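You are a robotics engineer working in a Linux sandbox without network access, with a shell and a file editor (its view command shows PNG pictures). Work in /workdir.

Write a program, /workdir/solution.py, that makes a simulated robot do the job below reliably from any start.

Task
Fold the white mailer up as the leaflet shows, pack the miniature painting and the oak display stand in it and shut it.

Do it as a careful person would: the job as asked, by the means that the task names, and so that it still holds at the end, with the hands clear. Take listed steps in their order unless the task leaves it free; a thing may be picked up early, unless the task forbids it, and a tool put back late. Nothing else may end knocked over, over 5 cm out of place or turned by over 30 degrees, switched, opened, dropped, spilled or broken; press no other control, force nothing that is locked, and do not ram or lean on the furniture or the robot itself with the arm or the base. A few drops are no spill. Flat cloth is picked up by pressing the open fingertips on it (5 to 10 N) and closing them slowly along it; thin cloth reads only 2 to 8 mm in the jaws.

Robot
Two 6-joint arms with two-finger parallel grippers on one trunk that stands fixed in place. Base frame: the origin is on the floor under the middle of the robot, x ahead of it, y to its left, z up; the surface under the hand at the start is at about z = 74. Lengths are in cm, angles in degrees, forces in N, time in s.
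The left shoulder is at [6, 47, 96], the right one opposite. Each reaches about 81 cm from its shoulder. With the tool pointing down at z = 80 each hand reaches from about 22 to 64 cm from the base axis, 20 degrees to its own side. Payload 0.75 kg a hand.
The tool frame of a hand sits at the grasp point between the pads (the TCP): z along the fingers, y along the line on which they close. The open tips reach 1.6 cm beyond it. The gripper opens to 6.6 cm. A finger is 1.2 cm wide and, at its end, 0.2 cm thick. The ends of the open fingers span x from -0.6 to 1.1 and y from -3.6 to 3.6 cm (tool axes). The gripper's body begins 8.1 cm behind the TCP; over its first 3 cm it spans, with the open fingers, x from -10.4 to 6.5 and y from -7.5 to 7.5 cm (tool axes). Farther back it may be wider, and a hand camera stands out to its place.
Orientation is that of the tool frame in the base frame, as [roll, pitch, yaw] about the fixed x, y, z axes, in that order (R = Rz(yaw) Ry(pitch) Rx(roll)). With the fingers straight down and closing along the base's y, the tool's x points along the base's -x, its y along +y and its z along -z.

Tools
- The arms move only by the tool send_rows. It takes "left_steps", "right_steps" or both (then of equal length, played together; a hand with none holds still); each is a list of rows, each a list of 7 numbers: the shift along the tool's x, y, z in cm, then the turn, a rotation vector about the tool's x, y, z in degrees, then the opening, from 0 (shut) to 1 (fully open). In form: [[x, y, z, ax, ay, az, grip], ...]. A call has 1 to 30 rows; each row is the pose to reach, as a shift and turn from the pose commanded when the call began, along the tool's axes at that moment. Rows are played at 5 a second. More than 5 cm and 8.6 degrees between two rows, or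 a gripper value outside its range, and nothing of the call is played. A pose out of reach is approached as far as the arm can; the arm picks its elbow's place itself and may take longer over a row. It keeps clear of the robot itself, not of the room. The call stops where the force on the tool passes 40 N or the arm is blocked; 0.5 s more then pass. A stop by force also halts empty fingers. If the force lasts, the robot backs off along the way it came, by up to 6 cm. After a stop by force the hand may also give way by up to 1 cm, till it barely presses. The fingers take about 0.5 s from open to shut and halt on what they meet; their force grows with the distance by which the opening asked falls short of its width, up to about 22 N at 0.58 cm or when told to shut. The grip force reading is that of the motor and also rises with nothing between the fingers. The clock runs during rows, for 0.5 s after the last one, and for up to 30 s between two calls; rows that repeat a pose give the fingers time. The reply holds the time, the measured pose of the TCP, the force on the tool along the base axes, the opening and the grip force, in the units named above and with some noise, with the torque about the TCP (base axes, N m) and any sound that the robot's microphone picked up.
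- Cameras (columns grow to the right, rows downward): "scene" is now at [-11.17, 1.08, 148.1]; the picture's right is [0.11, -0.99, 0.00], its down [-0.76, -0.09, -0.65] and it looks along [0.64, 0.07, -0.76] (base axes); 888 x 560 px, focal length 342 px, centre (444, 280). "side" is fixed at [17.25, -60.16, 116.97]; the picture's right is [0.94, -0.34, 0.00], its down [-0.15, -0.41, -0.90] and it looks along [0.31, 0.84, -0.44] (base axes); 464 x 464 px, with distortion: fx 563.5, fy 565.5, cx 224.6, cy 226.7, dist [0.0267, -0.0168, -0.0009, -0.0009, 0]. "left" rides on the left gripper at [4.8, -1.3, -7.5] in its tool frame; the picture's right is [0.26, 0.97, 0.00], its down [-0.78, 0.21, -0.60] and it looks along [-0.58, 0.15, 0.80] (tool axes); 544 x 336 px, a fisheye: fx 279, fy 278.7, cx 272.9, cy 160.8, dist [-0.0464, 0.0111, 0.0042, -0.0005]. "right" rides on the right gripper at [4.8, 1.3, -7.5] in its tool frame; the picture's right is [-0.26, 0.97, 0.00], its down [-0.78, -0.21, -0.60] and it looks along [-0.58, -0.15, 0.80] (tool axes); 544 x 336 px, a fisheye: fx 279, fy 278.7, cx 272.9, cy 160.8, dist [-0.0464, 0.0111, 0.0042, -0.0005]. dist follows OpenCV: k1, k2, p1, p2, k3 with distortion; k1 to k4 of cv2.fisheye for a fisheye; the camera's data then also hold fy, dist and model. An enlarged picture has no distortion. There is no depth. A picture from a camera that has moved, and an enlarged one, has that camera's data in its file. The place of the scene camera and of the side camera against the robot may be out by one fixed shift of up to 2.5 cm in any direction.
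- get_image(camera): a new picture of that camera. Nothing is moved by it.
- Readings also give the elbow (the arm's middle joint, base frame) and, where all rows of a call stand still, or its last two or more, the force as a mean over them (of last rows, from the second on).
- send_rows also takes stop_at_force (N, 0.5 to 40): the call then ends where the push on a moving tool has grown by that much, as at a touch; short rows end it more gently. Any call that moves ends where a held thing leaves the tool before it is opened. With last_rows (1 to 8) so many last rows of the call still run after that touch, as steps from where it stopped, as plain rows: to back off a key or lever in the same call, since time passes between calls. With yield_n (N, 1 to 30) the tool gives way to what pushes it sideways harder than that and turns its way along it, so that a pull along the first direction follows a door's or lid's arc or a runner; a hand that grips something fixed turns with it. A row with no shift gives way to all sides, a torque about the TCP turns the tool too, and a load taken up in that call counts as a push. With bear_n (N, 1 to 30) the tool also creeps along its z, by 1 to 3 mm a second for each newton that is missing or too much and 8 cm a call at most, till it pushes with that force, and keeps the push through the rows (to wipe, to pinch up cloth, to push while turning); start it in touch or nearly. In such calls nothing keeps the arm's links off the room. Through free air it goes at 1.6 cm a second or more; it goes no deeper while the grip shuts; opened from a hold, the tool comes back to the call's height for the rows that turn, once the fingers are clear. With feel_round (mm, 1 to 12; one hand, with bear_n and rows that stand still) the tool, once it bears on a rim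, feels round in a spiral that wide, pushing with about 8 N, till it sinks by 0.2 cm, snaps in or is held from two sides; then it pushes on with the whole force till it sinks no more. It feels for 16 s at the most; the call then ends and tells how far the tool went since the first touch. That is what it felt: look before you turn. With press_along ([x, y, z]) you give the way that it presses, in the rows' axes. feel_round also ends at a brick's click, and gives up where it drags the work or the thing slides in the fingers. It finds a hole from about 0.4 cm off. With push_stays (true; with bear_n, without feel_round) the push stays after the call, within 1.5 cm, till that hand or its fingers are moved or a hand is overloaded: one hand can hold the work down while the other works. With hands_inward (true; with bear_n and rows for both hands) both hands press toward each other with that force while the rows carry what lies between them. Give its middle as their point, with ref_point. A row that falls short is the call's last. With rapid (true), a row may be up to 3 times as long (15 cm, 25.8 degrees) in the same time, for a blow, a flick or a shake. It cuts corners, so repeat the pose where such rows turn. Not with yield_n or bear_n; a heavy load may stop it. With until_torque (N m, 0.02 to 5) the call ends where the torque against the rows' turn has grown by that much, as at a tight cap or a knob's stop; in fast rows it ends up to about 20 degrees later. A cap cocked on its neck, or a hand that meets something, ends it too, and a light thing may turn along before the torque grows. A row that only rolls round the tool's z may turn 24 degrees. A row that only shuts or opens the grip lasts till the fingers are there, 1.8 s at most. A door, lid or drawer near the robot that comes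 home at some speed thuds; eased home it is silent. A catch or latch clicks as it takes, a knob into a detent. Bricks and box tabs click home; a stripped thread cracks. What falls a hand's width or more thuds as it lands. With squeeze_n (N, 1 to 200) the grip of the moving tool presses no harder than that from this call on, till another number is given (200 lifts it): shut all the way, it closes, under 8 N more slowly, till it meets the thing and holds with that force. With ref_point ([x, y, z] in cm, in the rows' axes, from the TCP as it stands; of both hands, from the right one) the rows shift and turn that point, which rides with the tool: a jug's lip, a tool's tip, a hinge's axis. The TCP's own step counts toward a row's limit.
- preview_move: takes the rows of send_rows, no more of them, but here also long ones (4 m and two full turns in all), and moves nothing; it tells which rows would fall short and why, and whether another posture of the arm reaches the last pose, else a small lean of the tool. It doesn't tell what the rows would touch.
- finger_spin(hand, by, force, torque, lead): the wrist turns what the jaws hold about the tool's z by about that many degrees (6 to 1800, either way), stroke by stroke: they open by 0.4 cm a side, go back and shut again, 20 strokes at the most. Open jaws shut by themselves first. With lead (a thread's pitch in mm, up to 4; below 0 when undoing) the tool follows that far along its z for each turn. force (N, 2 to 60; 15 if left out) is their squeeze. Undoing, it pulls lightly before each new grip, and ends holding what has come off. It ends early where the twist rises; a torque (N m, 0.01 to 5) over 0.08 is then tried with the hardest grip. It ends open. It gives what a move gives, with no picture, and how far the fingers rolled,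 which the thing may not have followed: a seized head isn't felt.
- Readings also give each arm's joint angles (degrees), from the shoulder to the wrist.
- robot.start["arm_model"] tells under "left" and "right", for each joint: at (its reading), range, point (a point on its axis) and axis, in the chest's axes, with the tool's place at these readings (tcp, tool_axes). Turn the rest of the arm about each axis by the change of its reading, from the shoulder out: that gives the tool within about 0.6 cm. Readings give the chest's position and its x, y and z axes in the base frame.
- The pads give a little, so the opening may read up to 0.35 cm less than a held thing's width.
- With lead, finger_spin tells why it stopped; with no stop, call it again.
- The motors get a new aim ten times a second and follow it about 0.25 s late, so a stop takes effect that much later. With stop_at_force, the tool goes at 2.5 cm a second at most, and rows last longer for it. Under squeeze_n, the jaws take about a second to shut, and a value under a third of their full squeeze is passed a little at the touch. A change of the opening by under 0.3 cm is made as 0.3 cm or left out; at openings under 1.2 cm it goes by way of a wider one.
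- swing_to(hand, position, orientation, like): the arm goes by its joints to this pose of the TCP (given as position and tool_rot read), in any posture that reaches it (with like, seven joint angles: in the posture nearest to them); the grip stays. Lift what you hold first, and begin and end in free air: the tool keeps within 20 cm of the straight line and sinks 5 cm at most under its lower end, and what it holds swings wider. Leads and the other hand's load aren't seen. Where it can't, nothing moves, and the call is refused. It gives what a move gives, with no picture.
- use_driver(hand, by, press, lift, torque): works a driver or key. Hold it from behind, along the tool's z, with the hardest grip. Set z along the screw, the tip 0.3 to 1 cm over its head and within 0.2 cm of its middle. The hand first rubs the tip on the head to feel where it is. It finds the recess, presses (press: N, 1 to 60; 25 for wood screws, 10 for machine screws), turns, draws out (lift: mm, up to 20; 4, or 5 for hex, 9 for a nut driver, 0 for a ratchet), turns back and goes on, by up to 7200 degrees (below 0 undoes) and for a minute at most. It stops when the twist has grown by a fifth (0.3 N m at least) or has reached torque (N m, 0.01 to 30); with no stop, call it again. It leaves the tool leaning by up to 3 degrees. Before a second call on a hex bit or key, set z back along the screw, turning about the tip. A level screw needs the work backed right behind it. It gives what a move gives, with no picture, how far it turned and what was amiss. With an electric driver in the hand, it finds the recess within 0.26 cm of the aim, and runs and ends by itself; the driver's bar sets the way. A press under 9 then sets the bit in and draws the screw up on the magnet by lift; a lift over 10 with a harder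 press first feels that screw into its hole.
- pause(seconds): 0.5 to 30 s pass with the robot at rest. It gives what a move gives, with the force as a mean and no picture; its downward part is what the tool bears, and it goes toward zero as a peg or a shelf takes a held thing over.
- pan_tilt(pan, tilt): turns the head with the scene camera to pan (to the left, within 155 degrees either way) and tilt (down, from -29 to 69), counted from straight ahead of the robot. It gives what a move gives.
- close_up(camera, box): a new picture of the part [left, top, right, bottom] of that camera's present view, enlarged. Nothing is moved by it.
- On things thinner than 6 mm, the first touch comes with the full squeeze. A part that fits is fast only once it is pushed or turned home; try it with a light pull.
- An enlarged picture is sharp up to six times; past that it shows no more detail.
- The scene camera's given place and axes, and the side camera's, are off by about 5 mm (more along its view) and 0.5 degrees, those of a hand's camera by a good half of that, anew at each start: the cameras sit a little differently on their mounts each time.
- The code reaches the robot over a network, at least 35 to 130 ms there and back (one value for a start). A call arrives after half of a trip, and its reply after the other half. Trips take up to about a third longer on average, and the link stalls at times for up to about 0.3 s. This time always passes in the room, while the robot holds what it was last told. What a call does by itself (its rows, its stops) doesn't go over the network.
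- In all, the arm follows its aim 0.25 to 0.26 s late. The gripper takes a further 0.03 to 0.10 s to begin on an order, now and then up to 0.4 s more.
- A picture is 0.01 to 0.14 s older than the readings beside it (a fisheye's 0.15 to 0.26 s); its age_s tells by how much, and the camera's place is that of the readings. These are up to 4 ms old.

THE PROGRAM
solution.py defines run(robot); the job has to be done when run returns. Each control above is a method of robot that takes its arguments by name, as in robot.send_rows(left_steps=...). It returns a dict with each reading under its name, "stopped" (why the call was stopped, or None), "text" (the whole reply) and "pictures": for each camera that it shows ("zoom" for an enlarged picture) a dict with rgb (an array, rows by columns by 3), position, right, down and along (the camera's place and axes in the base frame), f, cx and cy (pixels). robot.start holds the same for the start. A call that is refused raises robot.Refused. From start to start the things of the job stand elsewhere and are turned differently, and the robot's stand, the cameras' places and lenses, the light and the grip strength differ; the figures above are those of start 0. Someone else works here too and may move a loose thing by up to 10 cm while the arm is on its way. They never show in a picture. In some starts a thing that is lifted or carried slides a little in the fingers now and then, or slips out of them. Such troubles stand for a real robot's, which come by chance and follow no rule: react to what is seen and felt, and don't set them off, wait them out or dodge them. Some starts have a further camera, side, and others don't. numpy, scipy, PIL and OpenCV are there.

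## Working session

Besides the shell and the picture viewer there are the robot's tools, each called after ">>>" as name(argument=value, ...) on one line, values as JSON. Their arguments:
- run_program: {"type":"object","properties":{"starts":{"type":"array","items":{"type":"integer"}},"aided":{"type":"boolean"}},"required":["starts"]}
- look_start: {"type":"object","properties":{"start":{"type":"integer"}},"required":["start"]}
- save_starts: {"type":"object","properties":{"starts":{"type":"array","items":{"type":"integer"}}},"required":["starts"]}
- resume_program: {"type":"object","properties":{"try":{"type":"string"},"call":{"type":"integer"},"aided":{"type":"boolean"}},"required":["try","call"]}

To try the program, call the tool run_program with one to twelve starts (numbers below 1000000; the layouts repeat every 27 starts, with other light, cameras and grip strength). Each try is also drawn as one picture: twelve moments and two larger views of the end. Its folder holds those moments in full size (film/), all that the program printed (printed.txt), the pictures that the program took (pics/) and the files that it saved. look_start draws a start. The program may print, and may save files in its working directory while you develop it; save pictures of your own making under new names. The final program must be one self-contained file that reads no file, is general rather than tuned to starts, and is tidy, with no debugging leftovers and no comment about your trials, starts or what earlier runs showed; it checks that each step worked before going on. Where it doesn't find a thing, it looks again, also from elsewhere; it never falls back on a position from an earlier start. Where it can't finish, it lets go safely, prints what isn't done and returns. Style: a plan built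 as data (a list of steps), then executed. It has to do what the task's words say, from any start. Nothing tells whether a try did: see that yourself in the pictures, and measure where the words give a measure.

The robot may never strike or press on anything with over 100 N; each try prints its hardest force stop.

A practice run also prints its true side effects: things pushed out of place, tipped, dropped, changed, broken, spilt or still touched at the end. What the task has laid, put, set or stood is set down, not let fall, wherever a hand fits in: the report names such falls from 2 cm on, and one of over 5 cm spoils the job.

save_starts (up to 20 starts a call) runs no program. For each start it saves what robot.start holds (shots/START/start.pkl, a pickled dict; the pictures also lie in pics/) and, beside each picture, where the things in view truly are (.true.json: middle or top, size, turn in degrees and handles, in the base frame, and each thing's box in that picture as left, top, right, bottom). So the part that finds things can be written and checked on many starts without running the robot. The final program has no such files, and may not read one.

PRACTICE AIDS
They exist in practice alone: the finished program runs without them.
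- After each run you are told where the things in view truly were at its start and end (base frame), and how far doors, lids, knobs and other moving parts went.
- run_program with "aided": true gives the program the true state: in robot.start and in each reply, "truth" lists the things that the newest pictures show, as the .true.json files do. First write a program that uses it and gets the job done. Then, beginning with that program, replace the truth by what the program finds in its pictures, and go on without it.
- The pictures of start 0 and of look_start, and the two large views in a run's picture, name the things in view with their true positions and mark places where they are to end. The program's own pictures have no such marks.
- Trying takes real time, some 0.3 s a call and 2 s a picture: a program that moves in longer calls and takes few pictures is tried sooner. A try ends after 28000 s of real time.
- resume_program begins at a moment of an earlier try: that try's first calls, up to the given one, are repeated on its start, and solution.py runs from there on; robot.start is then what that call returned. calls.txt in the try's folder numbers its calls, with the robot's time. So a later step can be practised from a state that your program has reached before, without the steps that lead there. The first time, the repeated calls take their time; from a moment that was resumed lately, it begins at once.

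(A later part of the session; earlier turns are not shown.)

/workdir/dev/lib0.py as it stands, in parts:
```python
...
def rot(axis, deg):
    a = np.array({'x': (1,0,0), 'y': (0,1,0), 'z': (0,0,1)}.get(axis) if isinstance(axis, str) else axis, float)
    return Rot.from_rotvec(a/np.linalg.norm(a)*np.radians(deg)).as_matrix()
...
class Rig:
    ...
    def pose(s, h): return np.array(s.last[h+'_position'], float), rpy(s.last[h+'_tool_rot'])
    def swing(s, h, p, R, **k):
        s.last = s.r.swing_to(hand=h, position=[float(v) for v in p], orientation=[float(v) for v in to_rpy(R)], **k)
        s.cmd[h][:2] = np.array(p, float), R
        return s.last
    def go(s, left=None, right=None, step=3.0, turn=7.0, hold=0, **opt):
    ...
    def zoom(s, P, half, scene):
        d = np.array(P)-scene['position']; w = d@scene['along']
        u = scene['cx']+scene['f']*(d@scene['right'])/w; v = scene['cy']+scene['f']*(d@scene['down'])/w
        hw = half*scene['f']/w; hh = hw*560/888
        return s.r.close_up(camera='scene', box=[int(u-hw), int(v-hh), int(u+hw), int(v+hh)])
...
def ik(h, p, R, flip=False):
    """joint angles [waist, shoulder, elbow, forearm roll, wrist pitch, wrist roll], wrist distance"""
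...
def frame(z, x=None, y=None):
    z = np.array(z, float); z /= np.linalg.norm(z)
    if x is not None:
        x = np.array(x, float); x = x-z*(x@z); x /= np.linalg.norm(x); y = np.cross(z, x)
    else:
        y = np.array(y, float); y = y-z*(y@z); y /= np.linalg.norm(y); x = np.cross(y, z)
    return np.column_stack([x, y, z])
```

View /workdir/tmp/a.png

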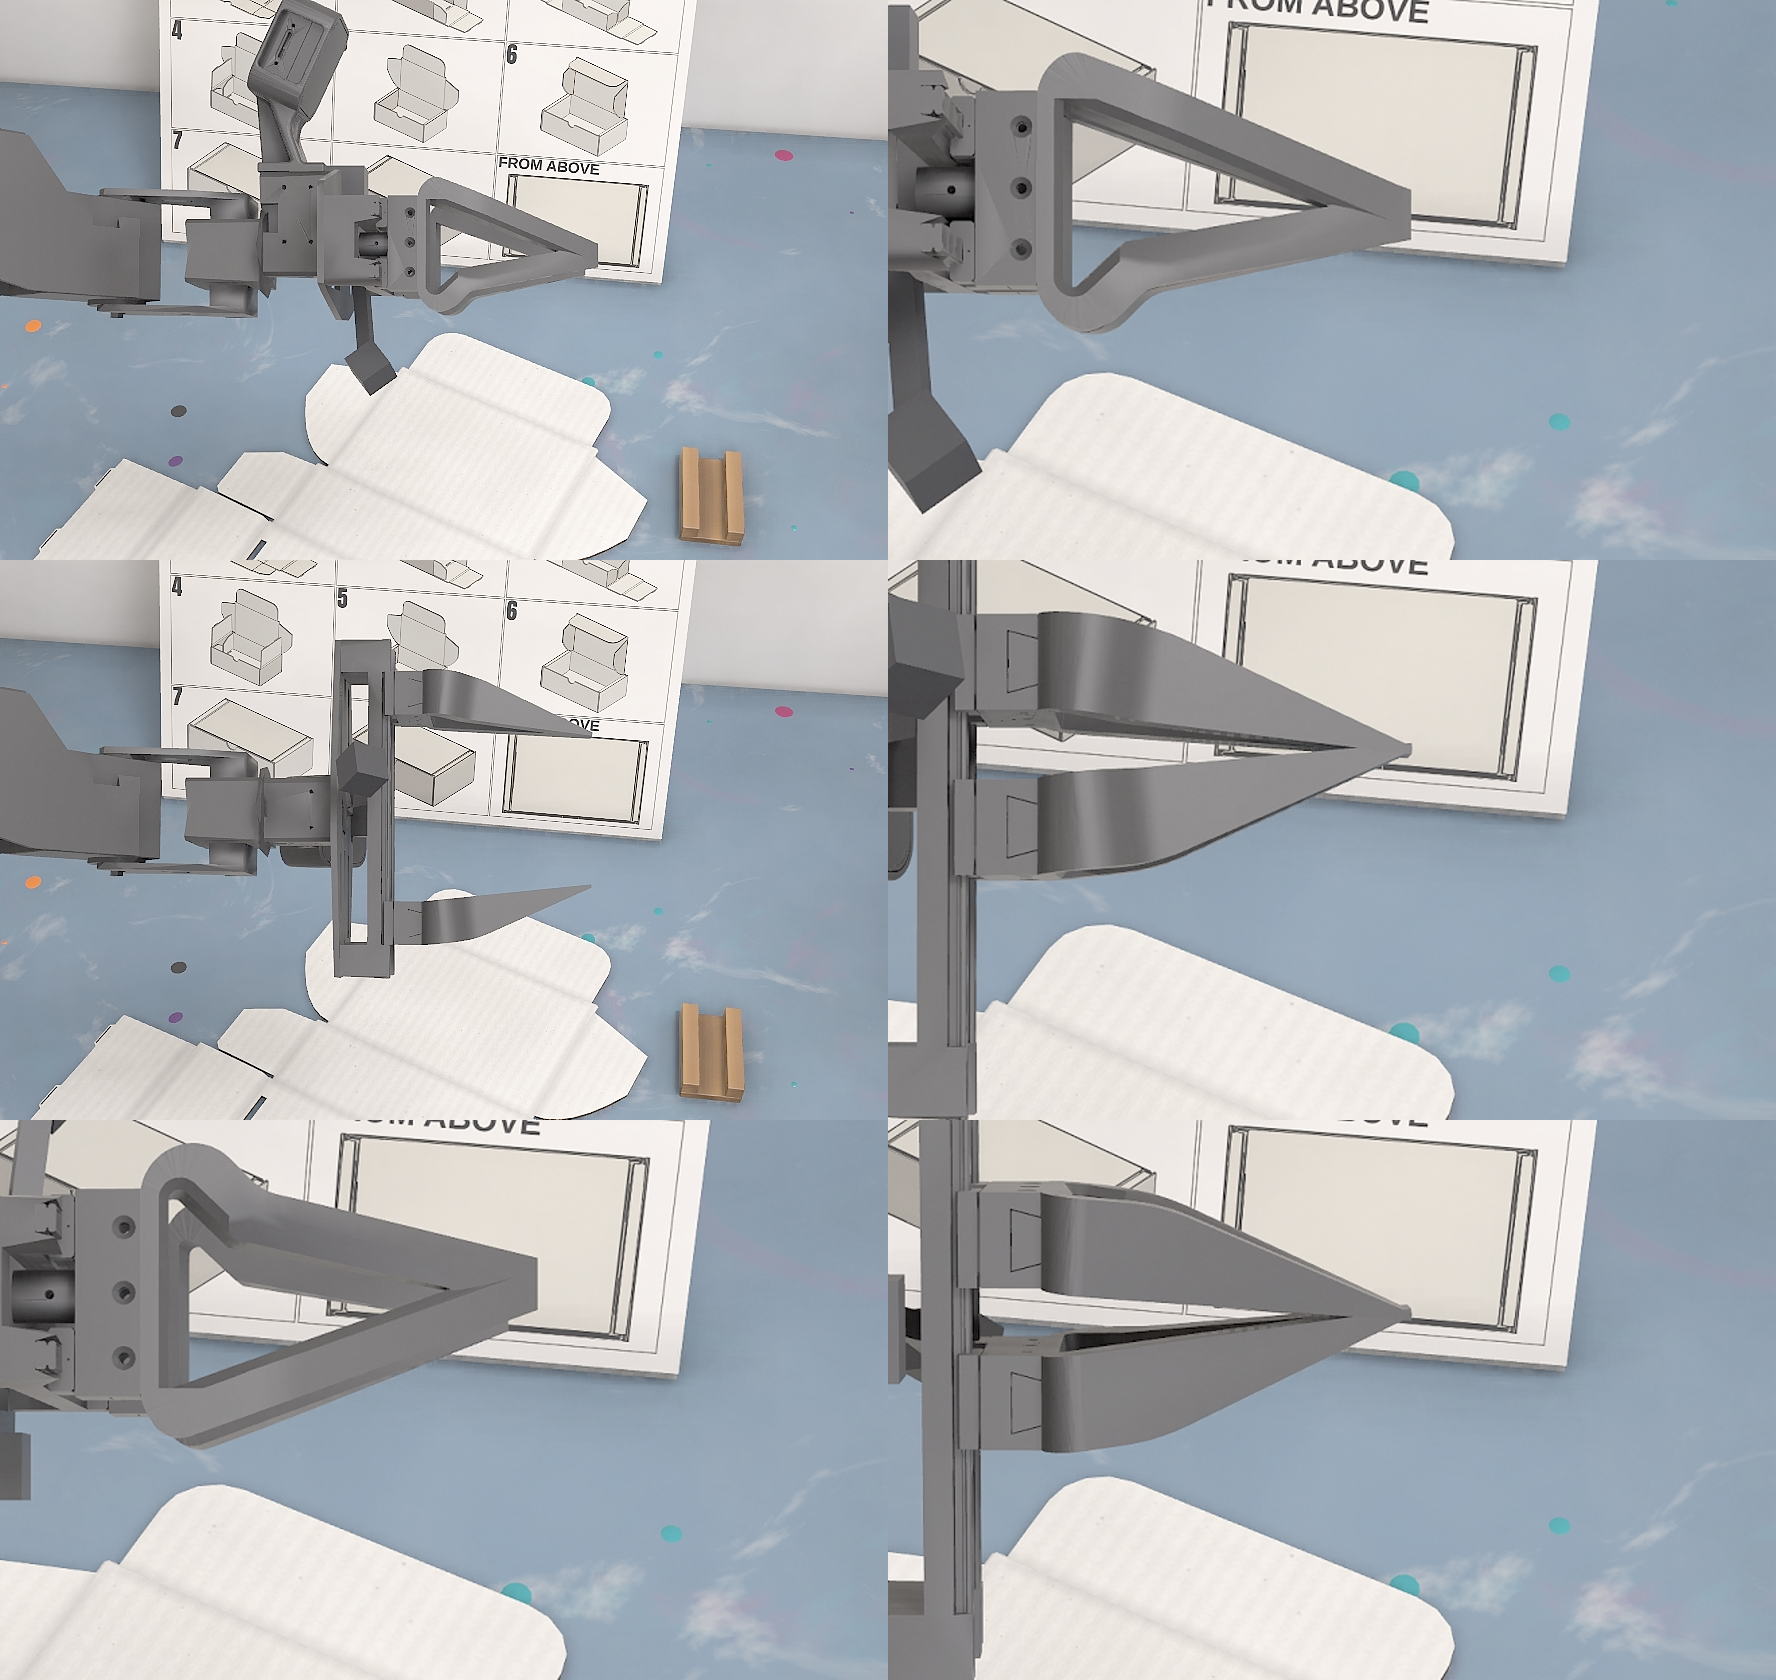

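```bash
cd /workdir
cat >> dev/lib0.py <<'E'
SHORT = {'left': 'L', 'right': 'R', 'front': 'f', 'back': 'b', 'ear': 'E', 'wall': '', 'outer': 'out', 'inner': 'in', 'top': 'top', 'lid': 'lid', 'wing': 'W', 'tuck': 'tuck', 'flap': ''}
def angles(reply):
    out = {}
    for t in reply.get('truth', []):
        if 'now' in t: out[''.join(SHORT[w] for w in t['name'].split()[2:])] = t['now']
    return out
def thing(reply, name):
    return next((t for t in reply.get('truth', []) if t['name'] == name), None)
def brief(reply, lim=0.5):
    b = thing(reply, 'white mailer')
    return (f"box {b['centre']} {b['yaw']} t{b['tilt']} " if b else '')+' '.join(f'{k}={v:.0f}' for k, v in sorted(angles(reply).items()) if abs(v) > lim)
def like(h, p, R):
    for flip in (False, True):
        q, d = ik(h, p, R, flip)
        if q is not None and abs(q[3]) < 172 and abs(q[5]) < 172 and -104 < q[4] < 125 and q[1] < 69.5: return [float(v) for v in (q[0], q[1], 0, *q[2:])]
    raise Exception(f'no ik {h} {p} {ik(h,p,R)}')
E
cat > dev/e2.py <<'E'
def run(robot):
    g = Rig(robot); scene = robot.start['pictures']['scene']
    b = thing(robot.start, 'white mailer'); B = rot('z', b['yaw']); C = np.array([*b['centre'][:2], 74.])
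    def tcp(tip, R, off=0.): return C+B@np.array(tip, float)-R@np.array([0.25, off, 1.6])
    def tipof(h, off=0.):
        p, R = g.pose(h); return B.T@(p+R@np.array([0.25, off, 1.6])-C)
    Rr = B@frame([-0.4, 0.15, -1], x=[0, -1, 0])
    p = tcp([3, 0, 6], Rr); g.swing('right', p, Rr, like=like('right', p, Rr))
    g.go(right=[(p, Rr, 0)], hold=2)
    for z in (2, 1.5, 1, 0.5, 0, -0.5, -1):
        g.go(right=[(tcp([3, 0, z], Rr), Rr, 0)], hold=1); print('R', z, tipof('right'), g.last['right_contact_force'])
    th = np.radians(45)
    Rl = B@frame([np.sin(th), 0, -np.cos(th)], x=[0, -1, 0]); off = 3.35*(1 if Rl[2, 1] < 0 else -1)
    p = tcp([-23.5, 0, 6], Rl, off); g.swing('left', p, Rl, like=like('left', p, Rl))
    for z in (2, 1.5, 1, 0.5, 0, -0.5):
        g.go(left=[(tcp([-23.5, 0, z], Rl, off), Rl, 1)], hold=1); print('L', z, tipof('left', off), g.last['left_contact_force'])
    robot.get_image(camera='scene')
    for x, z in ((-22.5, -.3), (-22, -.3), (-21.5, -.3), (-21, -.3), (-20.5, -.3), (-20, -.3), (-19.5, -0.3), (-19.5, 0.5), (-19.5, 1), (-19.5, 2)):
        g.go(left=[(tcp([x, 0, z], Rl, off), Rl, 1)], hold=1); print('L', x, z, tipof('left', off), g.last['left_contact_force'], brief(g.last))
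        if x in (-22.5, -21, -19.5): g.zoom(C+B@[-20, 0, 1], 7, scene)
    robot.get_image(camera='left')
E
cat dev/lib0.py dev/e2.py > solution.py
```

```text
(no output)
```

>>> run_program(starts=[22], aided=true)

```text
start 22: the program ran to its end; ended at 31 s after 34 calls; force stops 5, the hardest at 49 N; side effects: none; picture: runs/006_start22/film.png
truly, at the start (base frame, cm): white mailer middle [32.5, 12.2, 74.1], turned -95.0 degrees; miniature painting middle [48.7, 51.2, 74.9], turned -148.0 degrees; white mailer inside top [32.9, 12.2, 74.3], turned -95.0 degrees; oak display stand middle [41.1, -14.8, 74.8], turned -143.0 degrees; white mailer right wall top middle [31.0, -3.3, 74.1], turned to 0.0 degrees (shut 90.0, open 0.0); white mailer right outer wall middle [31.3, 0.0, 74.1], turned to -0.0 degrees (shut 90.0, open 0.0); white mailer right inner wall middle [30.7, -6.5, 74.1], turned to 0.0 degrees (shut 90.0, open 0.0); white mailer right front ear middle [23.0, 1.6, 74.1], turned to -0.0 degrees (shut 90.0, open 0.0); white mailer right back ear middle [39.8, 0.0, 74.1], turned to 0.0 degrees (shut 90.0, open 0.0); white mailer front wall middle [24.0, 13.0, 74.1], turned to 0.0 degrees (shut 90.0, open 0.0); white mailer back wall middle [41.1, 11.4, 74.1], turned to -0.0 degrees (shut 90.0, open 0.0); white mailer right lid wing middle [48.6, 0.3, 74.1], turned to 0.0 degrees (shut 90.0, open 0.0); white mailer left inner wall middle [34.3, 30.9, 74.1], turned to 0.0 degrees (shut 90.0, open 0.0); white mailer left wall top middle [34.0, 27.7, 74.1], turned to 0.0 degrees (shut 90.0, open 0.0); white mailer lid middle [49.5, 10.6, 74.1], turned to -0.0 degrees (shut 90.0, open 0.0); white mailer left outer wall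 middle [33.7, 24.5, 74.1], turned to -0.0 degrees (shut 90.0, open 0.0)
truly, at the end (base frame, cm): white mailer middle [32.7, 10.6, 74.2], turned -93.0 degrees; miniature painting middle [48.7, 51.2, 74.9], turned -148.0 degrees; white mailer inside top [33.1, 10.6, 74.3], turned -93.0 degrees; oak display stand middle [41.1, -14.8, 74.8], turned -143.0 degrees; white mailer left inner wall middle [33.5, 29.4, 74.2], turned to 0.0 degrees (shut 90.0, open 0.0); white mailer left wall top middle [33.4, 26.2, 74.2], turned to 0.0 degrees (shut 90.0, open 0.0); white mailer front wall middle [24.1, 11.0, 74.2], turned to 0.0 degrees (shut 90.0, open 0.0); white mailer left outer wall middle [33.2, 22.9, 74.2], turned to -0.0 degrees (shut 90.0, open 0.0); white mailer back wall middle [41.3, 10.3, 74.2], turned to -0.0 degrees (shut 90.0, open 0.0); white mailer right outer wall middle [32.1, -1.6, 74.2], turned to -0.0 degrees (shut 90.0, open 0.0); white mailer left back ear middle [41.7, 21.7, 74.2], turned to 0.0 degrees (shut 90.0, open 0.0); white mailer right front ear middle [23.7, -0.5, 74.2], turned to 0.0 degrees (shut 90.0, open 0.0); white mailer right back ear middle [40.6, -1.2, 74.2], turned to 0.0 degrees (shut 90.0, open 0.0); white mailer left front ear middle [24.7, 22.5, 74.2], turned to 0.0 degrees (shut 90.0, open 0.0); white mailer right wall top middle [32.0, -4.9, 74.2], turned to 0.0 degrees (shut 90.0, open 0.0); white mailer right inner wall middle [31.9, -8.2, 74.2], turned to 0.0 degrees (shut 90.0, open 0.0)
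truly, parts that move: white mailer right wall top turns from 90 (shut) to 0 (open) degrees: 0 at the start, 0 to 0 on the way, 0 at the end; white mailer right outer wall turns from 90 (shut) to 0 (open) degrees: -0 at the start, -0 to -0 on the way, -0 at the end; white mailer right inner wall turns from 90 (shut) to 0 (open) degrees: 0 at the start, 0 to 0 on the way, 0 at the end; white mailer right front ear turns from 90 (shut) to 0 (open) degrees: -0 at the start, -0 to -0 on the way, 0 at the end; white mailer right back ear turns from 90 (shut) to 0 (open) degrees: 0 at the start, 0 to 0 on the way, 0 at the end; white mailer front wall turns from 90 (shut) to 0 (open) degrees: 0 at the start, 0 to 0 on the way, 0 at the end; white mailer back wall turns from 90 (shut) to 0 (open) degrees: -0 at the start, -0 to -0 on the way, -0 at the end; white mailer right lid wing turns from 90 (shut) to 0 (open) degrees: 0 at the start, 0 to 0 on the way, 0 at the end
R 2 [ 3.26 -0.02  1.57] [3.9, 4.3, 5.3]
R 1.5 [ 3.28 -0.02  0.98] [1.4, 2.7, 5.4]
R 1 [ 3.37 -0.08  0.4 ] [-0.1, -1.2, 4.6]
R 0.5 [ 3.34 -0.02  0.09] [-2.2, -5.7, 6.2]
R 0 [ 3.23 -0.01  0.06] [-5.1, -11.8, 10.7]
R -0.5 [3.05 0.07 0.07] [-8.0, -17.5, 13.8]
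R -1 [2.88 0.12 0.05] [-6.8, -13.5, 17.2]
L 2 [-23.45  -0.15   1.9 ] [1.0, 0.2, 6.3]
L 1.5 [-23.5   -0.15   1.43] [2.4, 1.2, 3.3]
L 1 [-23.47  -0.24   0.88] [-1.9, 1.6, 5.9]
L 0.5 [-23.48  -0.29   0.43] [-1.7, 0.9, 6.7]
L 0 [-23.52  -0.31   0.11] [-6.1, 3.8, 12.5]
L -0.5 [-23.57  -0.28   0.08] [-10.4, 5.5, 29.1]
STOP stopped in row 2 (left hand): the force on the tool passed its limit at 45 N (the readings are from after the stop); the commanded pose is now the measured one
L -22.5 -0.3 [-23.48  -0.3    0.15] [-2.9, -2.3, 2.7] box [32.8, 12.8, 74.1] -96.0 t0 
STOP stopped in row 2 (left hand): the force on the tool passed its limit at 45 N (the readings are from after the stop); the commanded pose is now the measured one
L -22 -0.3 [-23.4   -0.25   0.16] [-3.2, -2.2, 1.0] box [32.8, 12.8, 74.2] -96.0 t0 
STOP stopped in row 2 (left hand): the force on the tool passed its limit at 49 N (the readings are from after the stop); the commanded pose is now the measured one
L -21.5 -0.3 [-23.17  -0.     0.16] [-2.9, -2.8, 2.0] box [32.8, 12.8, 74.2] -96.0 t0 
STOP stopped in row 2 (left hand): the force on the tool passed its limit at 40 N (the readings are from after the stop); the commanded pose is now the measured one
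L -21 -0.3 [-22.76   0.17   0.16] [-0.5, -4.1, -1.3] box [32.8, 12.8, 74.2] -96.0 t0 
STOP stopped in row 2 (left hand): the force on the tool passed its limit at 40 N (the readings are from after the stop); the commanded pose is now the measured one
L -20.5 -0.3 [-21.83   0.44   0.19] [-1.5, -2.8, 1.1] box [32.8, 12.8, 74.2] -96.0 t0 
L -20 -0.3 [-20.81   0.34   0.14] [-4.1, 4.7, 6.1] box [32.7, 11.8, 74.2] -94.0 t0 
L -19.5 -0.3 [-19.64   0.14   0.15] [-3.9, 2.7, 9.3] box [32.7, 10.6, 74.2] -93.0 t0 
L -19.5 0.5 [-19.67  -0.01   0.15] [2.5, -1.0, -6.5] box [32.7, 10.6, 74.2] -93.0 t0 
L -19.5 1 [-19.76  -0.16   0.47] [6.4, -0.1, -9.8] box [32.7, 10.6, 74.2] -93.0 t0 
L -19.5 2 [-19.71  -0.1    1.43] [10.1, -2.3, -10.5] box [32.7, 10.6, 74.2] -93.0 t0
```

```bash
cd /workdir; cat > dev/sheet.py <<'E'
"""sheet.py RUN [pattern] [cols] [width] [slice] : contact sheet of a run's pictures -> tmp/a.png"""
import sys, glob, cv2, numpy as np, os
run=glob.glob(f'/workdir/runs/{int(sys.argv[1]):03d}_*')[0]
pat=sys.argv[2] if len(sys.argv)>2 else 'zoom'
cols=int(sys.argv[3]) if len(sys.argv)>3 else 3
w=int(sys.argv[4]) if len(sys.argv)>4 else 500
fs=sorted(glob.glob(run+'/film/*.png')) if pat=='film' else sorted(f for p in pat.split(',') for f in glob.glob(f'{run}/pics/*{p}*.png') if not os.path.basename(f).startswith('000'))
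if len(sys.argv)>5:
    fs=eval('fs['+sys.argv[5]+']') if ':' in sys.argv[5] else [fs[int(i)] for i in sys.argv[5].split(',')]
ims=[]
for f in fs:
    im=cv2.resize(cv2.imread(f),(w,int(w*560/888)),interpolation=cv2.INTER_AREA)
    cv2.putText(im,os.path.basename(f)[:-4],(3,14),0,0.5,(0,0,255),1); ims.append(im)
while len(ims)%cols: ims.append(np.zeros_like(ims[0]))
cv2.imwrite('/workdir/tmp/a.png',np.vstack([np.hstack(ims[i:i+cols]) for i in range(0,len(ims),cols)]))
print(len(fs))
E
python3 dev/sheet.py 6 zoom,left,scene 3 560
```

```text
8
```

View /workdir/tmp/a.png

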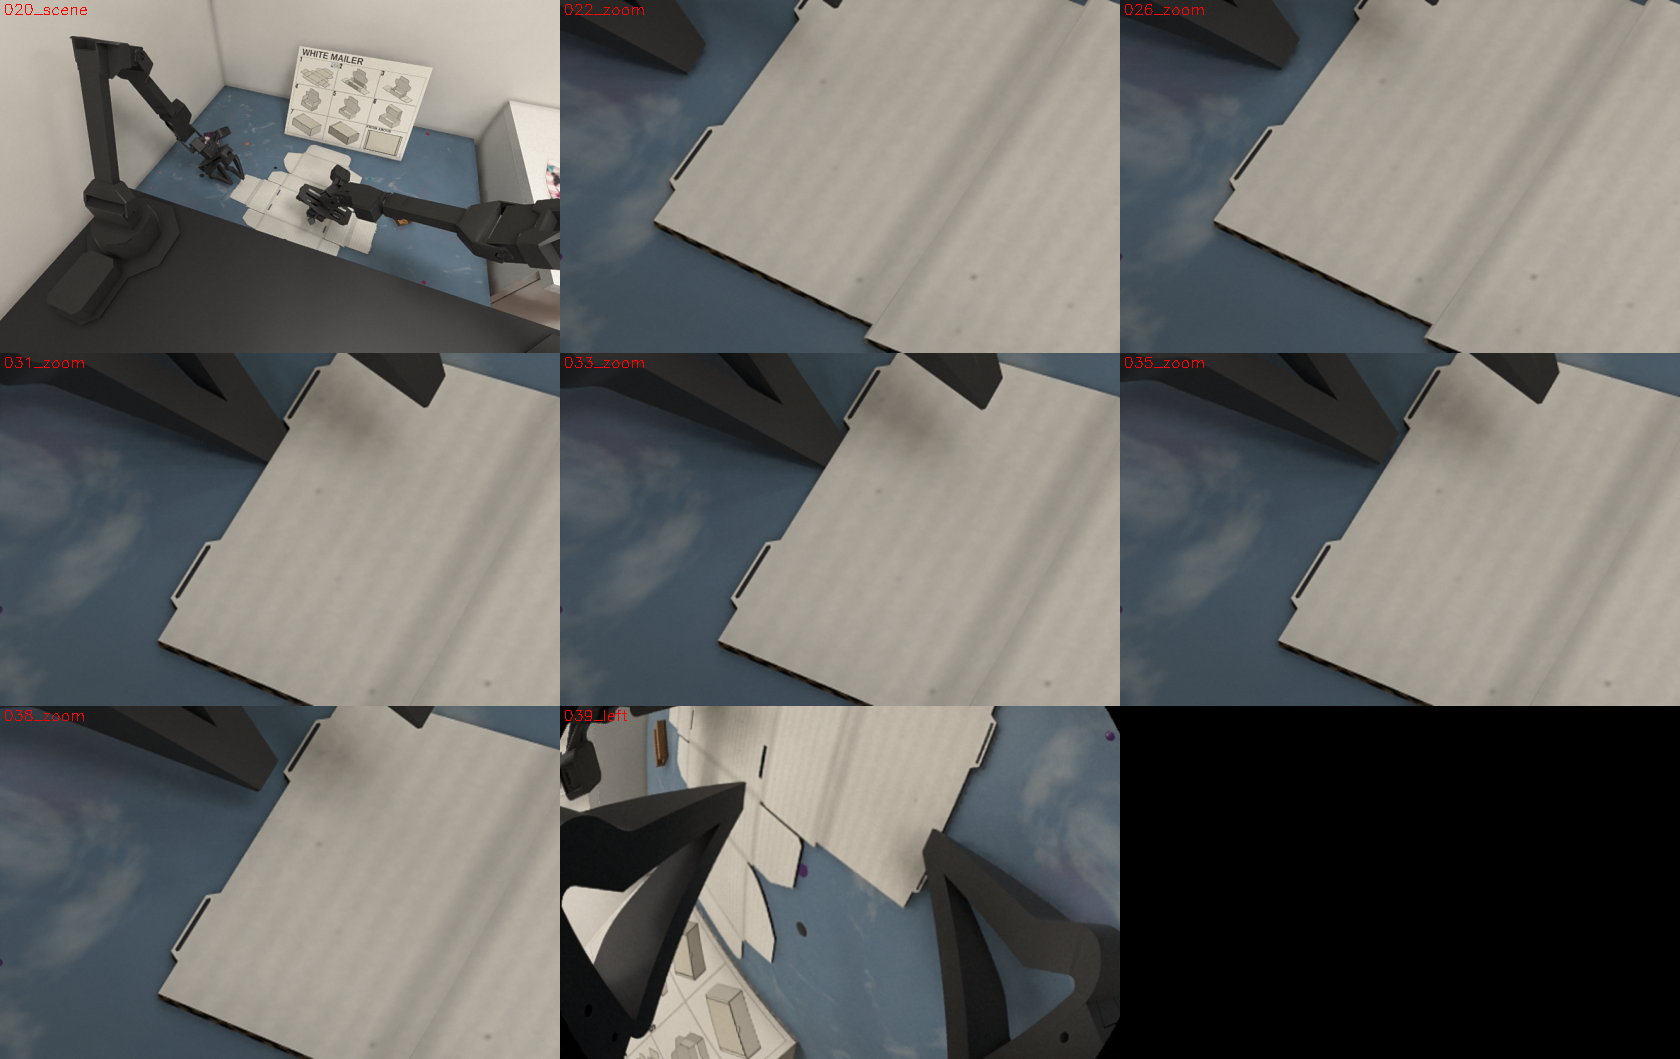

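```bash
cd /workdir; cat > dev/e2.py <<'E'
def run(robot):
    g = Rig(robot); scene = robot.start['pictures']['scene']
    b = thing(robot.start, 'white mailer'); B = rot('z', b['yaw']); C = np.array([*b['centre'][:2], 74.])
    def tcp(tip, R, off=0.): return C+B@np.array(tip, float)-R@np.array([0.25, off, 1.6])
    def tipof(h, off=0.):
        p, R = g.pose(h); return B.T@(p+R@np.array([0.25, off, 1.6])-C)
    Rr = B@frame([-0.4, 0.15, -1], x=[0, -1, 0])
    p = tcp([5, 0, 6], Rr); g.swing('right', p, Rr, like=like('right', p, Rr))
    g.go(right=[(p, Rr, 0)], hold=2)
    g.go(right=[(tcp([5, 0, 1], Rr), Rr, 0)])
    g.go(right=[(tcp([5, 0, -1], Rr), Rr, 0)], step=0.5); print('R', tipof('right'), g.last['right_contact_force'])
    th = np.radians(32)
    Rl = B@frame([np.sin(th), 0, -np.cos(th)], x=[0, -1, 0]); off = 0
    p = tcp([-22.5, 0, 6], Rl, off); g.swing('left', p, Rl, like=like('left', p, Rl))
    g.go(left=[(tcp([-22.5, 0, 1], Rl, off), Rl, 0)], hold=2)
    g.go(left=[(tcp([-22.5, 0, -1], Rl, off), Rl, 0)], step=0.2, stop_at_force=4)
    print(g.last['text'][:80], tipof('left'), g.last['left_contact_force'], tipof('right'), g.last['right_contact_force'])
    z0 = tipof('left')[2]
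    robot.get_image(camera='scene')
    for x, z in ((-22, .1), (-21.5, .1), (-21, .1), (-20.7, .1), (-20.6, .4), (-20.5, .8), (-20.3, 1.5), (-20, 2.5), (-19, 4), (-17, 5), (-13, 5.5), (-10, 5), (-8.5, 5), (-15, 5), (-23, 6)):
        g.go(left=[(tcp([x, 0, z+z0], Rl, off), Rl, 0)], step=0.5); print('L', x, z, tipof('left', off), g.last['left_contact_force'], brief(g.last))
        if z in (.8, 2.5, 5, 6) or x == -20.7: g.zoom(C+B@[-16, 0, 3], 12, scene)
    for i in range(3):
        print(brief(robot.pause(seconds=3)))
E
cat dev/lib0.py dev/e2.py > solution.py
```

```text
(no output)
```

>>> run_program(starts=[22], aided=true)

```text
start 22: the program ran to its end; ended at 46 s after 34 calls; force stops 0; side effects: mailer is still touched; picture: runs/007_start22/film.png
truly, at the start (base frame, cm): white mailer middle [32.5, 12.2, 74.1], turned -95.0 degrees; miniature painting middle [48.7, 51.2, 74.9], turned -148.0 degrees; white mailer inside top [32.9, 12.2, 74.3], turned -95.0 degrees; oak display stand middle [41.1, -14.8, 74.8], turned -143.0 degrees; white mailer right wall top middle [31.0, -3.3, 74.1], turned to 0.0 degrees (shut 90.0, open 0.0); white mailer right outer wall middle [31.3, 0.0, 74.1], turned to -0.0 degrees (shut 90.0, open 0.0); white mailer right inner wall middle [30.7, -6.5, 74.1], turned to 0.0 degrees (shut 90.0, open 0.0); white mailer right front ear middle [23.0, 1.6, 74.1], turned to -0.0 degrees (shut 90.0, open 0.0); white mailer right back ear middle [39.8, 0.0, 74.1], turned to 0.0 degrees (shut 90.0, open 0.0); white mailer front wall middle [24.0, 13.0, 74.1], turned to 0.0 degrees (shut 90.0, open 0.0); white mailer back wall middle [41.1, 11.4, 74.1], turned to -0.0 degrees (shut 90.0, open 0.0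); white mailer right lid wing middle [48.6, 0.3, 74.1], turned to 0.0 degrees (shut 90.0, open 0.0); white mailer left inner wall middle [34.3, 30.9, 74.1], turned to 0.0 degrees (shut 90.0, open 0.0); white mailer left wall top middle [34.0, 27.7, 74.1], turned to 0.0 degrees (shut 90.0, open 0.0); white mailer lid middle [49.5, 10.6, 74.1], turned to -0.0 degrees (shut 90.0, open 0.0); white mailer left outer wall middle [33.7, 24.5, 74.1], turned to -0.0 degrees (shut 90.0, open 0.0)
truly, at the end (base frame, cm): white mailer middle [32.6, 11.6, 74.2], turned -93.0 degrees; miniature painting middle [48.7, 51.2, 74.9], turned -148.0 degrees; white mailer inside top [33.0, 11.6, 74.3], turned -93.0 degrees; oak display stand middle [41.1, -14.8, 74.8], turned -143.0 degrees; white mailer right outer wall middle [31.9, -0.7, 74.2], turned to 0.0 degrees (shut 90.0, open 0.0); white mailer front wall middle [24.0, 12.1, 74.2], turned to 0.0 degrees (shut 90.0, open 0.0); white mailer left inner wall middle [33.7, 30.4, 74.2], turned to 0.0 degrees (shut 90.0, open 0.0); white mailer back wall middle [41.2, 11.1, 74.2], turned to -0.0 degrees (shut 90.0, open 0.0); white mailer right front ear middle [23.5, 0.6, 74.2], turned to 0.0 degrees (shut 90.0, open 0.0); white mailer left wall top middle [33.5, 27.1, 74.2], turned to 0.0 degrees (shut 90.0, open 0.0); white mailer right wall top middle [31.7, -4.0, 74.2], turned to 0.0 degrees (shut 90.0, open 0.0); white mailer right back ear middle [40.4, -0.4, 74.2], turned to 0.0 degrees (shut 90.0, open 0.0); white mailer left outer wall middle [33.3, 23.9, 74.2], turned to 0.0 degrees (shut 90.0, open 0.0); white mailer right inner wall middle [31.5, -7.2, 74.2], turned to -0.0 degrees (shut 90.0, open 0.0); white mailer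 left back ear middle [41.7, 22.5, 74.2], turned to 0.0 degrees (shut 90.0, open 0.0); white mailer left front ear middle [24.8, 23.5, 74.2], turned to 0.0 degrees (shut 90.0, open 0.0)
truly, parts that move: white mailer right wall top turns from 90 (shut) to 0 (open) degrees: 0 at the start, 0 to 0 on the way, 0 at the end; white mailer right outer wall turns from 90 (shut) to 0 (open) degrees: -0 at the start, -0 to -0 on the way, 0 at the end; white mailer right inner wall turns from 90 (shut) to 0 (open) degrees: 0 at the start, 0 to 0 on the way, -0 at the end; white mailer right front ear turns from 90 (shut) to 0 (open) degrees: -0 at the start, -0 to -0 on the way, 0 at the end; white mailer right back ear turns from 90 (shut) to 0 (open) degrees: 0 at the start, 0 to 0 on the way, 0 at the end; white mailer front wall turns from 90 (shut) to 0 (open) degrees: 0 at the start, 0 to 0 on the way, 0 at the end; white mailer back wall turns from 90 (shut) to 0 (open) degrees: -0 at the start, -0 to -0 on the way, -0 at the end; white mailer right lid wing turns from 90 (shut) to 0 (open) degrees: 0 at the start, 0 to 0 on the way, 0 at the end
R [4.83 0.17 0.04] [-5.8, -14.6, 17.4]
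STOP stopped in row 7 (left hand): the force on the tool changed by as much as was asked; the commanded pose now lies on the row's line, as far along as the tool got
time: 11.0
left_position: [34.52, 35.46, 75.43]
left_tool_rot: [-148.0, -0.4, 17 [-22.5   -0.27   0.07] [-0.8, -1.7, -0.7] [4.74 0.16 0.06] [-5.1, -8.7, 1.6]
L -22 0.1 [-22.2   -0.35   0.09] [-5.9, 0.9, -0.2] box [32.7, 12.7, 74.1] -96.0 t0 
L -21.5 0.1 [-21.75  -0.34   0.08] [-3.0, 4.7, 0.0] box [32.7, 12.7, 74.1] -96.0 t0 
L -21 0.1 [-21.19  -0.35   0.11] [-3.1, 2.5, 0.3] box [32.6, 12.1, 74.1] -94.0 t0 
L -20.7 0.1 [-20.86  -0.35   0.1 ] [-2.1, 1.4, 0.6] box [32.6, 11.7, 74.2] -94.0 t0 
L -20.6 0.4 [-20.73  -0.42   0.11] [-0.8, 1.0, -5.5] box [32.6, 11.6, 74.2] -93.0 t0 
L -20.5 0.8 [-20.65  -0.45   0.26] [3.5, 0.7, -10.1] box [32.6, 11.6, 74.2] -93.0 t0 
L -20.3 1.5 [-20.53  -0.31   1.  ] [3.3, -0.1, -10.7] box [32.6, 11.6, 74.2] -93.0 t0 
L -20 2.5 [-20.25  -0.19   1.96] [7.0, 0.0, -11.2] box [32.6, 11.6, 74.2] -93.0 t0 
L -19 4 [-19.22  -0.18   3.49] [7.8, 0.0, -10.2] box [32.6, 11.6, 74.2] -93.0 t0 
L -17 5 [-17.3   -0.6    4.38] [-0.2, 0.8, -8.8] box [32.6, 11.6, 74.2] -93.0 t0 
L -13 5.5 [-13.43  -0.69   4.84] [-2.2, 2.4, -5.4] box [32.6, 11.6, 74.2] -93.0 t0 
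L -10 5 [-10.29  -0.28   5.16] [-9.1, 5.3, 5.3] box [32.6, 11.6, 74.2] -93.0 t0 
L -8.5 5 [-8.86 -0.3   5.14] [-8.8, 6.7, 5.5] box [32.6, 11.6, 74.2] -93.0 t0 
L -15 5 [-15.03  -0.11   4.5 ] [9.7, -4.3, -10.1] box [32.6, 11.6, 74.2] -93.0 t0 
L -23 6 [-22.91  -0.36   5.58] [4.6, -2.0, -10.2] box [32.6, 11.6, 74.2] -93.0 t0 
box [32.6, 11.6, 74.2] -93.0 t0 
box [32.6, 11.6, 74.2] -93.0 t0 
box [32.6, 11.6, 74.2] -93.0 t0
```

```bash
cd /workdir
python3 - <<'E'
s=open('dev/e2.py').read()
s=s.replace("""    g.go(right=[(tcp([5, 0, -1], Rr), Rr, 0)], step=0.5); print('R', tipof('right'), g.last['right_contact_force'])
""","")
s=s.replace("""    print(g.last['text'][:80], tipof('left'), g.last['left_contact_force'], tipof('right'), g.last['right_contact_force'])
""","""    g.go(right=[(tcp([5, 0, -1.5], Rr), Rr, 0)], step=0.5); print('R', tipof('right'), g.last['right_contact_force'])
""")
s=s.replace("(-20.7, .1), (-20.6, .4), (-20.5, .8), (-20.3, 1.5), (-20, 2.5)","(-20.7, .1), (-20.5, .4), (-20.3, .8), (-20.1, 1.5), (-19.8, 2.5)")
open('dev/e2.py','w').write(s)
E
cat dev/lib0.py dev/e2.py > solution.py
```

```text
(no output)
```

>>> run_program(starts=[22], aided=true)

```text
start 22: the program ran to its end; ended at 47 s after 34 calls; force stops 0; side effects: mailer is still touched; picture: runs/008_start22/film.png
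truly, at the start (base frame, cm): white mailer middle [32.5, 12.2, 74.1], turned -95.0 degrees; miniature painting middle [48.7, 51.2, 74.9], turned -148.0 degrees; white mailer inside top [32.9, 12.2, 74.3], turned -95.0 degrees; oak display stand middle [41.1, -14.8, 74.8], turned -143.0 degrees; white mailer right wall top middle [31.0, -3.3, 74.1], turned to 0.0 degrees (shut 90.0, open 0.0); white mailer right outer wall middle [31.3, 0.0, 74.1], turned to -0.0 degrees (shut 90.0, open 0.0); white mailer right inner wall middle [30.7, -6.5, 74.1], turned to 0.0 degrees (shut 90.0, open 0.0); white mailer right front ear middle [23.0, 1.6, 74.1], turned to -0.0 degrees (shut 90.0, open 0.0); white mailer right back ear middle [39.8, 0.0, 74.1], turned to 0.0 degrees (shut 90.0, open 0.0); white mailer front wall middle [24.0, 13.0, 74.1], turned to 0.0 degrees (shut 90.0, open 0.0); white mailer back wall middle [41.1, 11.4, 74.1], turned to -0.0 degrees (shut 90.0, open 0.0); white mailer right lid wing middle [48.6, 0.3, 74.1], turned to 0.0 degrees (shut 90.0, open 0.0); white mailer left inner wall middle [34.3, 30.9, 74.1], turned to 0.0 degrees (shut 90.0, open 0.0); white mailer left wall top middle [34.0, 27.7, 74.1], turned to 0.0 degrees (shut 90.0, open 0.0); white mailer lid middle [49.5, 10.6, 74.1], turned to -0.0 degrees (shut 90.0, open 0.0); white mailer left outer wall middle [33.7, 24.5, 74.1], turned to -0.0 degrees (shut 90.0, open 0.0)
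truly, at the end (base frame, cm): white mailer middle [32.9, 12.4, 74.1], turned -96.0 degrees; miniature painting middle [48.7, 51.2, 74.9], turned -148.0 degrees; white mailer inside top [33.3, 12.3, 74.3], turned -96.0 degrees; oak display stand middle [41.1, -14.8, 74.8], turned -143.0 degrees; white mailer right outer wall middle [31.6, 0.1, 74.2], turned to 0.1 degrees (shut 90.0, open 0.0); white mailer left inner wall middle [35.0, 31.1, 74.2], turned to -0.0 degrees (shut 90.0, open 0.0); white mailer front wall middle [24.4, 13.3, 74.2], turned to 0.0 degrees (shut 90.0, open 0.0); white mailer right front ear middle [23.3, 1.9, 74.2], turned to 0.0 degrees (shut 90.0, open 0.0); white mailer back wall middle [41.5, 11.4, 74.1], turned to -0.0 degrees (shut 90.0, open 0.0); white mailer left wall top middle [34.7, 27.9, 74.2], turned to -0.1 degrees (shut 90.0, open 0.0); white mailer right wall top middle [31.2, -3.1, 74.2], turned to -0.0 degrees (shut 90.0, open 0.0); white mailer right back ear middle [40.1, 0.0, 74.2], turned to 0.0 degrees (shut 90.0, open 0.0); white mailer left outer wall middle [34.3, 24.6, 74.2], turned to 0.0 degrees (shut 90.0, open 0.0); white mailer right inner wall middle [30.9, -6.3, 74.2], turned to -0.0 degrees (shut 90.0, open 0.0); white mailer left front ear middle [25.8, 24.7, 74.2], turned to 0.0 degrees (shut 90.0, open 0.0); white mailer left back ear middle [42.6, 22.8, 74.2], turned to 0.0 degrees (shut 90.0, open 0.0)
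truly, parts that move: white mailer right wall top turns from 90 (shut) to 0 (open) degrees: 0 at the start, 0 to 0 on the way, -0 at the end; white mailer right outer wall turns from 90 (shut) to 0 (open) degrees: -0 at the start, -0 to 0.1 on the way, 0.1 at the end; white mailer right inner wall turns from 90 (shut) to 0 (open) degrees: 0 at the start, 0 to 0 on the way, -0 at the end; white mailer right front ear turns from 90 (shut) to 0 (open) degrees: -0 at the start, -0 to -0 on the way, 0 at the end; white mailer right back ear turns from 90 (shut) to 0 (open) degrees: 0 at the start, 0 to 0 on the way, 0 at the end; white mailer front wall turns from 90 (shut) to 0 (open) degrees: 0 at the start, 0 to 0 on the way, 0 at the end; white mailer back wall turns from 90 (shut) to 0 (open) degrees: -0 at the start, -0 to -0 on the way, -0 at the end; white mailer right lid wing turns from 90 (shut) to 0 (open) degrees: 0 at the start, 0 to 0 on the way, 0 at the end
STOP stopped in row 6 (left hand): the force on the tool changed by as much as was asked; the commanded pose now lies on the row's line, as far along as the tool got
R [4.73 0.16 0.06] [-7.5, -15.2, 16.1]
L -22 0.1 [-22.05  -0.16   0.12] [2.2, 1.8, -2.5] box [32.8, 12.8, 74.1] -96.0 t0 
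L -21.5 0.1 [-21.94  -0.05   0.07] [2.1, 7.0, 0.3] box [32.8, 12.9, 74.1] -96.0 t0 
L -21 0.1 [-21.89   0.01   0.06] [2.0, 15.7, 2.6] box [32.8, 12.8, 74.1] -96.0 t0 
L -20.7 0.1 [-21.77   0.12   0.04] [0.0, 16.4, 3.0] box [32.8, 12.8, 74.1] -96.0 t0 
L -20.5 0.4 [-21.68   0.14   0.05] [3.2, 15.6, -4.9] box [32.9, 12.7, 74.1] -96.0 t0 Lin=-1 Lout=1 Ltop=-1
L -20.3 0.8 [-21.52   0.14   0.24] [4.7, 12.4, -8.4] box [32.8, 12.5, 74.1] -96.0 t0 Lin=-1 Lout=2 Ltop=-1
L -20.1 1.5 [-21.23   0.28   0.91] [9.2, 13.4, -10.5] box [32.9, 12.2, 74.1] -96.0 t0 Lin=-1 Lout=5
L -19.8 2.5 [-20.01  -0.1    2.  ] [9.5, 0.0, -9.1] box [32.9, 12.2, 74.1] -96.0 t0 
L -19 4 [-19.23  -0.12   3.51] [6.5, -0.8, -9.5] box [32.9, 12.2, 74.1] -96.0 t0 
L -17 5 [-17.23  -0.53   4.48] [2.6, 0.8, -9.1] box [32.9, 12.3, 74.1] -96.0 t0 
L -13 5.5 [-13.38  -0.71   4.85] [-1.9, 2.7, -5.6] box [32.9, 12.3, 74.1] -96.0 t0 
L -10 5 [-10.28  -0.3    5.19] [-9.6, 5.1, 6.2] box [32.9, 12.3, 74.1] -96.0 t0 
L -8.5 5 [-8.85 -0.32  5.17] [-7.8, 6.5, 5.0] box [32.9, 12.3, 74.1] -96.0 t0 
L -15 5 [-14.98  -0.09   4.51] [9.4, -4.2, -8.7] box [32.9, 12.3, 74.1] -96.0 t0 
L -23 6 [-22.87  -0.29   5.58] [4.7, -1.9, -9.8] box [32.9, 12.3, 74.1] -96.0 t0 
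box [32.9, 12.4, 74.1] -96.0 t0 
box [32.9, 12.4, 74.1] -96.0 t0 
box [32.9, 12.4, 74.1] -96.0 t0
```

```bash
cd /workdir; python3 - <<'E'
import cv2,glob,numpy as np
fs=sorted(glob.glob('runs/008_start22/pics/*zoom.png'))[:3]
ims=[cv2.resize(cv2.imread(f)[130:400,100:450],None,fx=1.7,fy=1.7) for f in fs]
cv2.imwrite('tmp/a.png',np.hstack(ims))
E
```

```text
(no output)
```

View /workdir/tmp/a.png

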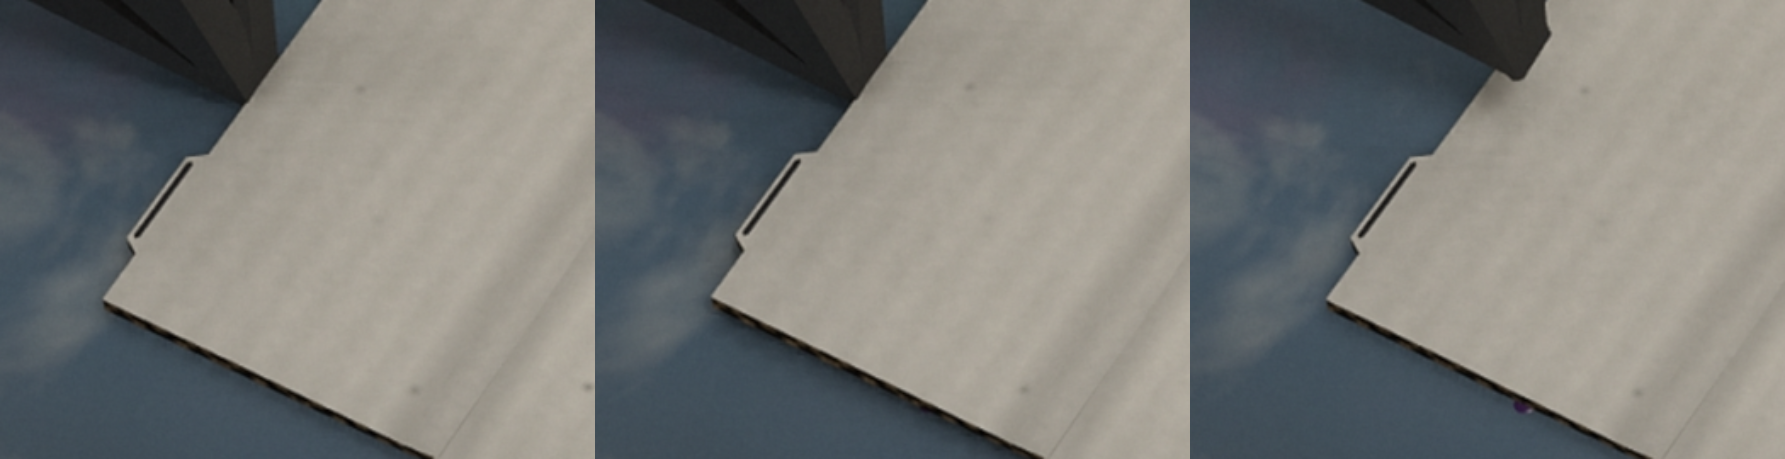

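```bash
cd /workdir; cat > dev/e2.py <<'E'
def run(robot):
    g = Rig(robot); scene = robot.start['pictures']['scene']
    b = thing(robot.start, 'white mailer'); B = rot('z', b['yaw']); C = np.array([*b['centre'][:2], 74.])
    def tcp(tip, R, off=0.): return C+B@np.array(tip, float)-R@np.array([0.25, off, 1.6])
    def tipof(h, off=0.):
        p, R = g.pose(h); return B.T@(p+R@np.array([0.25, off, 1.6])-C)
    Rr = B@frame([-0.4, 0.15, -1], x=[0, -1, 0])
    p = tcp([5, 0, 6], Rr); g.swing('right', p, Rr, like=like('right', p, Rr))
    g.go(right=[(p, Rr, 0)], hold=2)
    g.go(right=[(tcp([5, 0, 1], Rr), Rr, 0)])
    g.go(right=[(tcp([5, 0, -1.5], Rr), Rr, 0)], step=0.5)
    first = True
    for deg, pre in ((30, 0.5), (40, 0.5), (50, 0.5), (40, 0.9), (55, 0.9)):
        th = np.radians(deg)
        Rl = B@frame([np.sin(th), 0, -np.cos(th)], x=[0, -1, 0]); off = 3.4*(1 if Rl[2, 1] < 0 else -1)
        p = tcp([-24, 0, 5], Rl, off)
        if first: g.swing('left', p, Rl, like=like('left', p, Rl)); robot.get_image(camera='scene')
        else: g.go(left=[(p, Rl, 1)])
        first = False
        b = thing(g.last, 'white mailer'); B = rot('z', b['yaw']); C = np.array([*b['centre'][:2], 74.])
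        g.go(left=[(tcp([-22.0, 0, 1], Rl, off), Rl, 1)], hold=1)
        g.go(left=[(tcp([-22.0, 0, -0.1], Rl, off), Rl, 1)], step=0.3); print(deg, pre, 'down', tipof('left', off), g.last['left_contact_force'])
        g.go(left=[(tcp([-21.4+pre+0.2, 0, 0.25], Rl, off), Rl, 1)], step=0.3); print('   push', tipof('left', off), g.last['left_contact_force'], brief(g.last))
        g.zoom(C+B@[-21, 0, 1], 5, scene)
        g.go(left=[(tcp([-21.4+pre+0.5, 0, 1.6], Rl, off), Rl, 1)], step=1); print('   lift', tipof('left', off), g.last['left_contact_force'], brief(g.last))
        g.zoom(C+B@[-21, 0, 1], 5, scene)
        g.go(left=[(tcp([-21.4+pre+1.5, 0, 3], Rl, off), Rl, 1)], step=1); print('   lift', tipof('left', off), g.last['left_contact_force'], brief(g.last))
        g.zoom(C+B@[-21, 0, 1], 5, scene)
        g.go(left=[(tcp([-24, 0, 3], Rl, off), Rl, 1)], step=1); print('   off', brief(g.last))
E
cat dev/lib0.py dev/e2.py > solution.py
```

```text
(no output)
```

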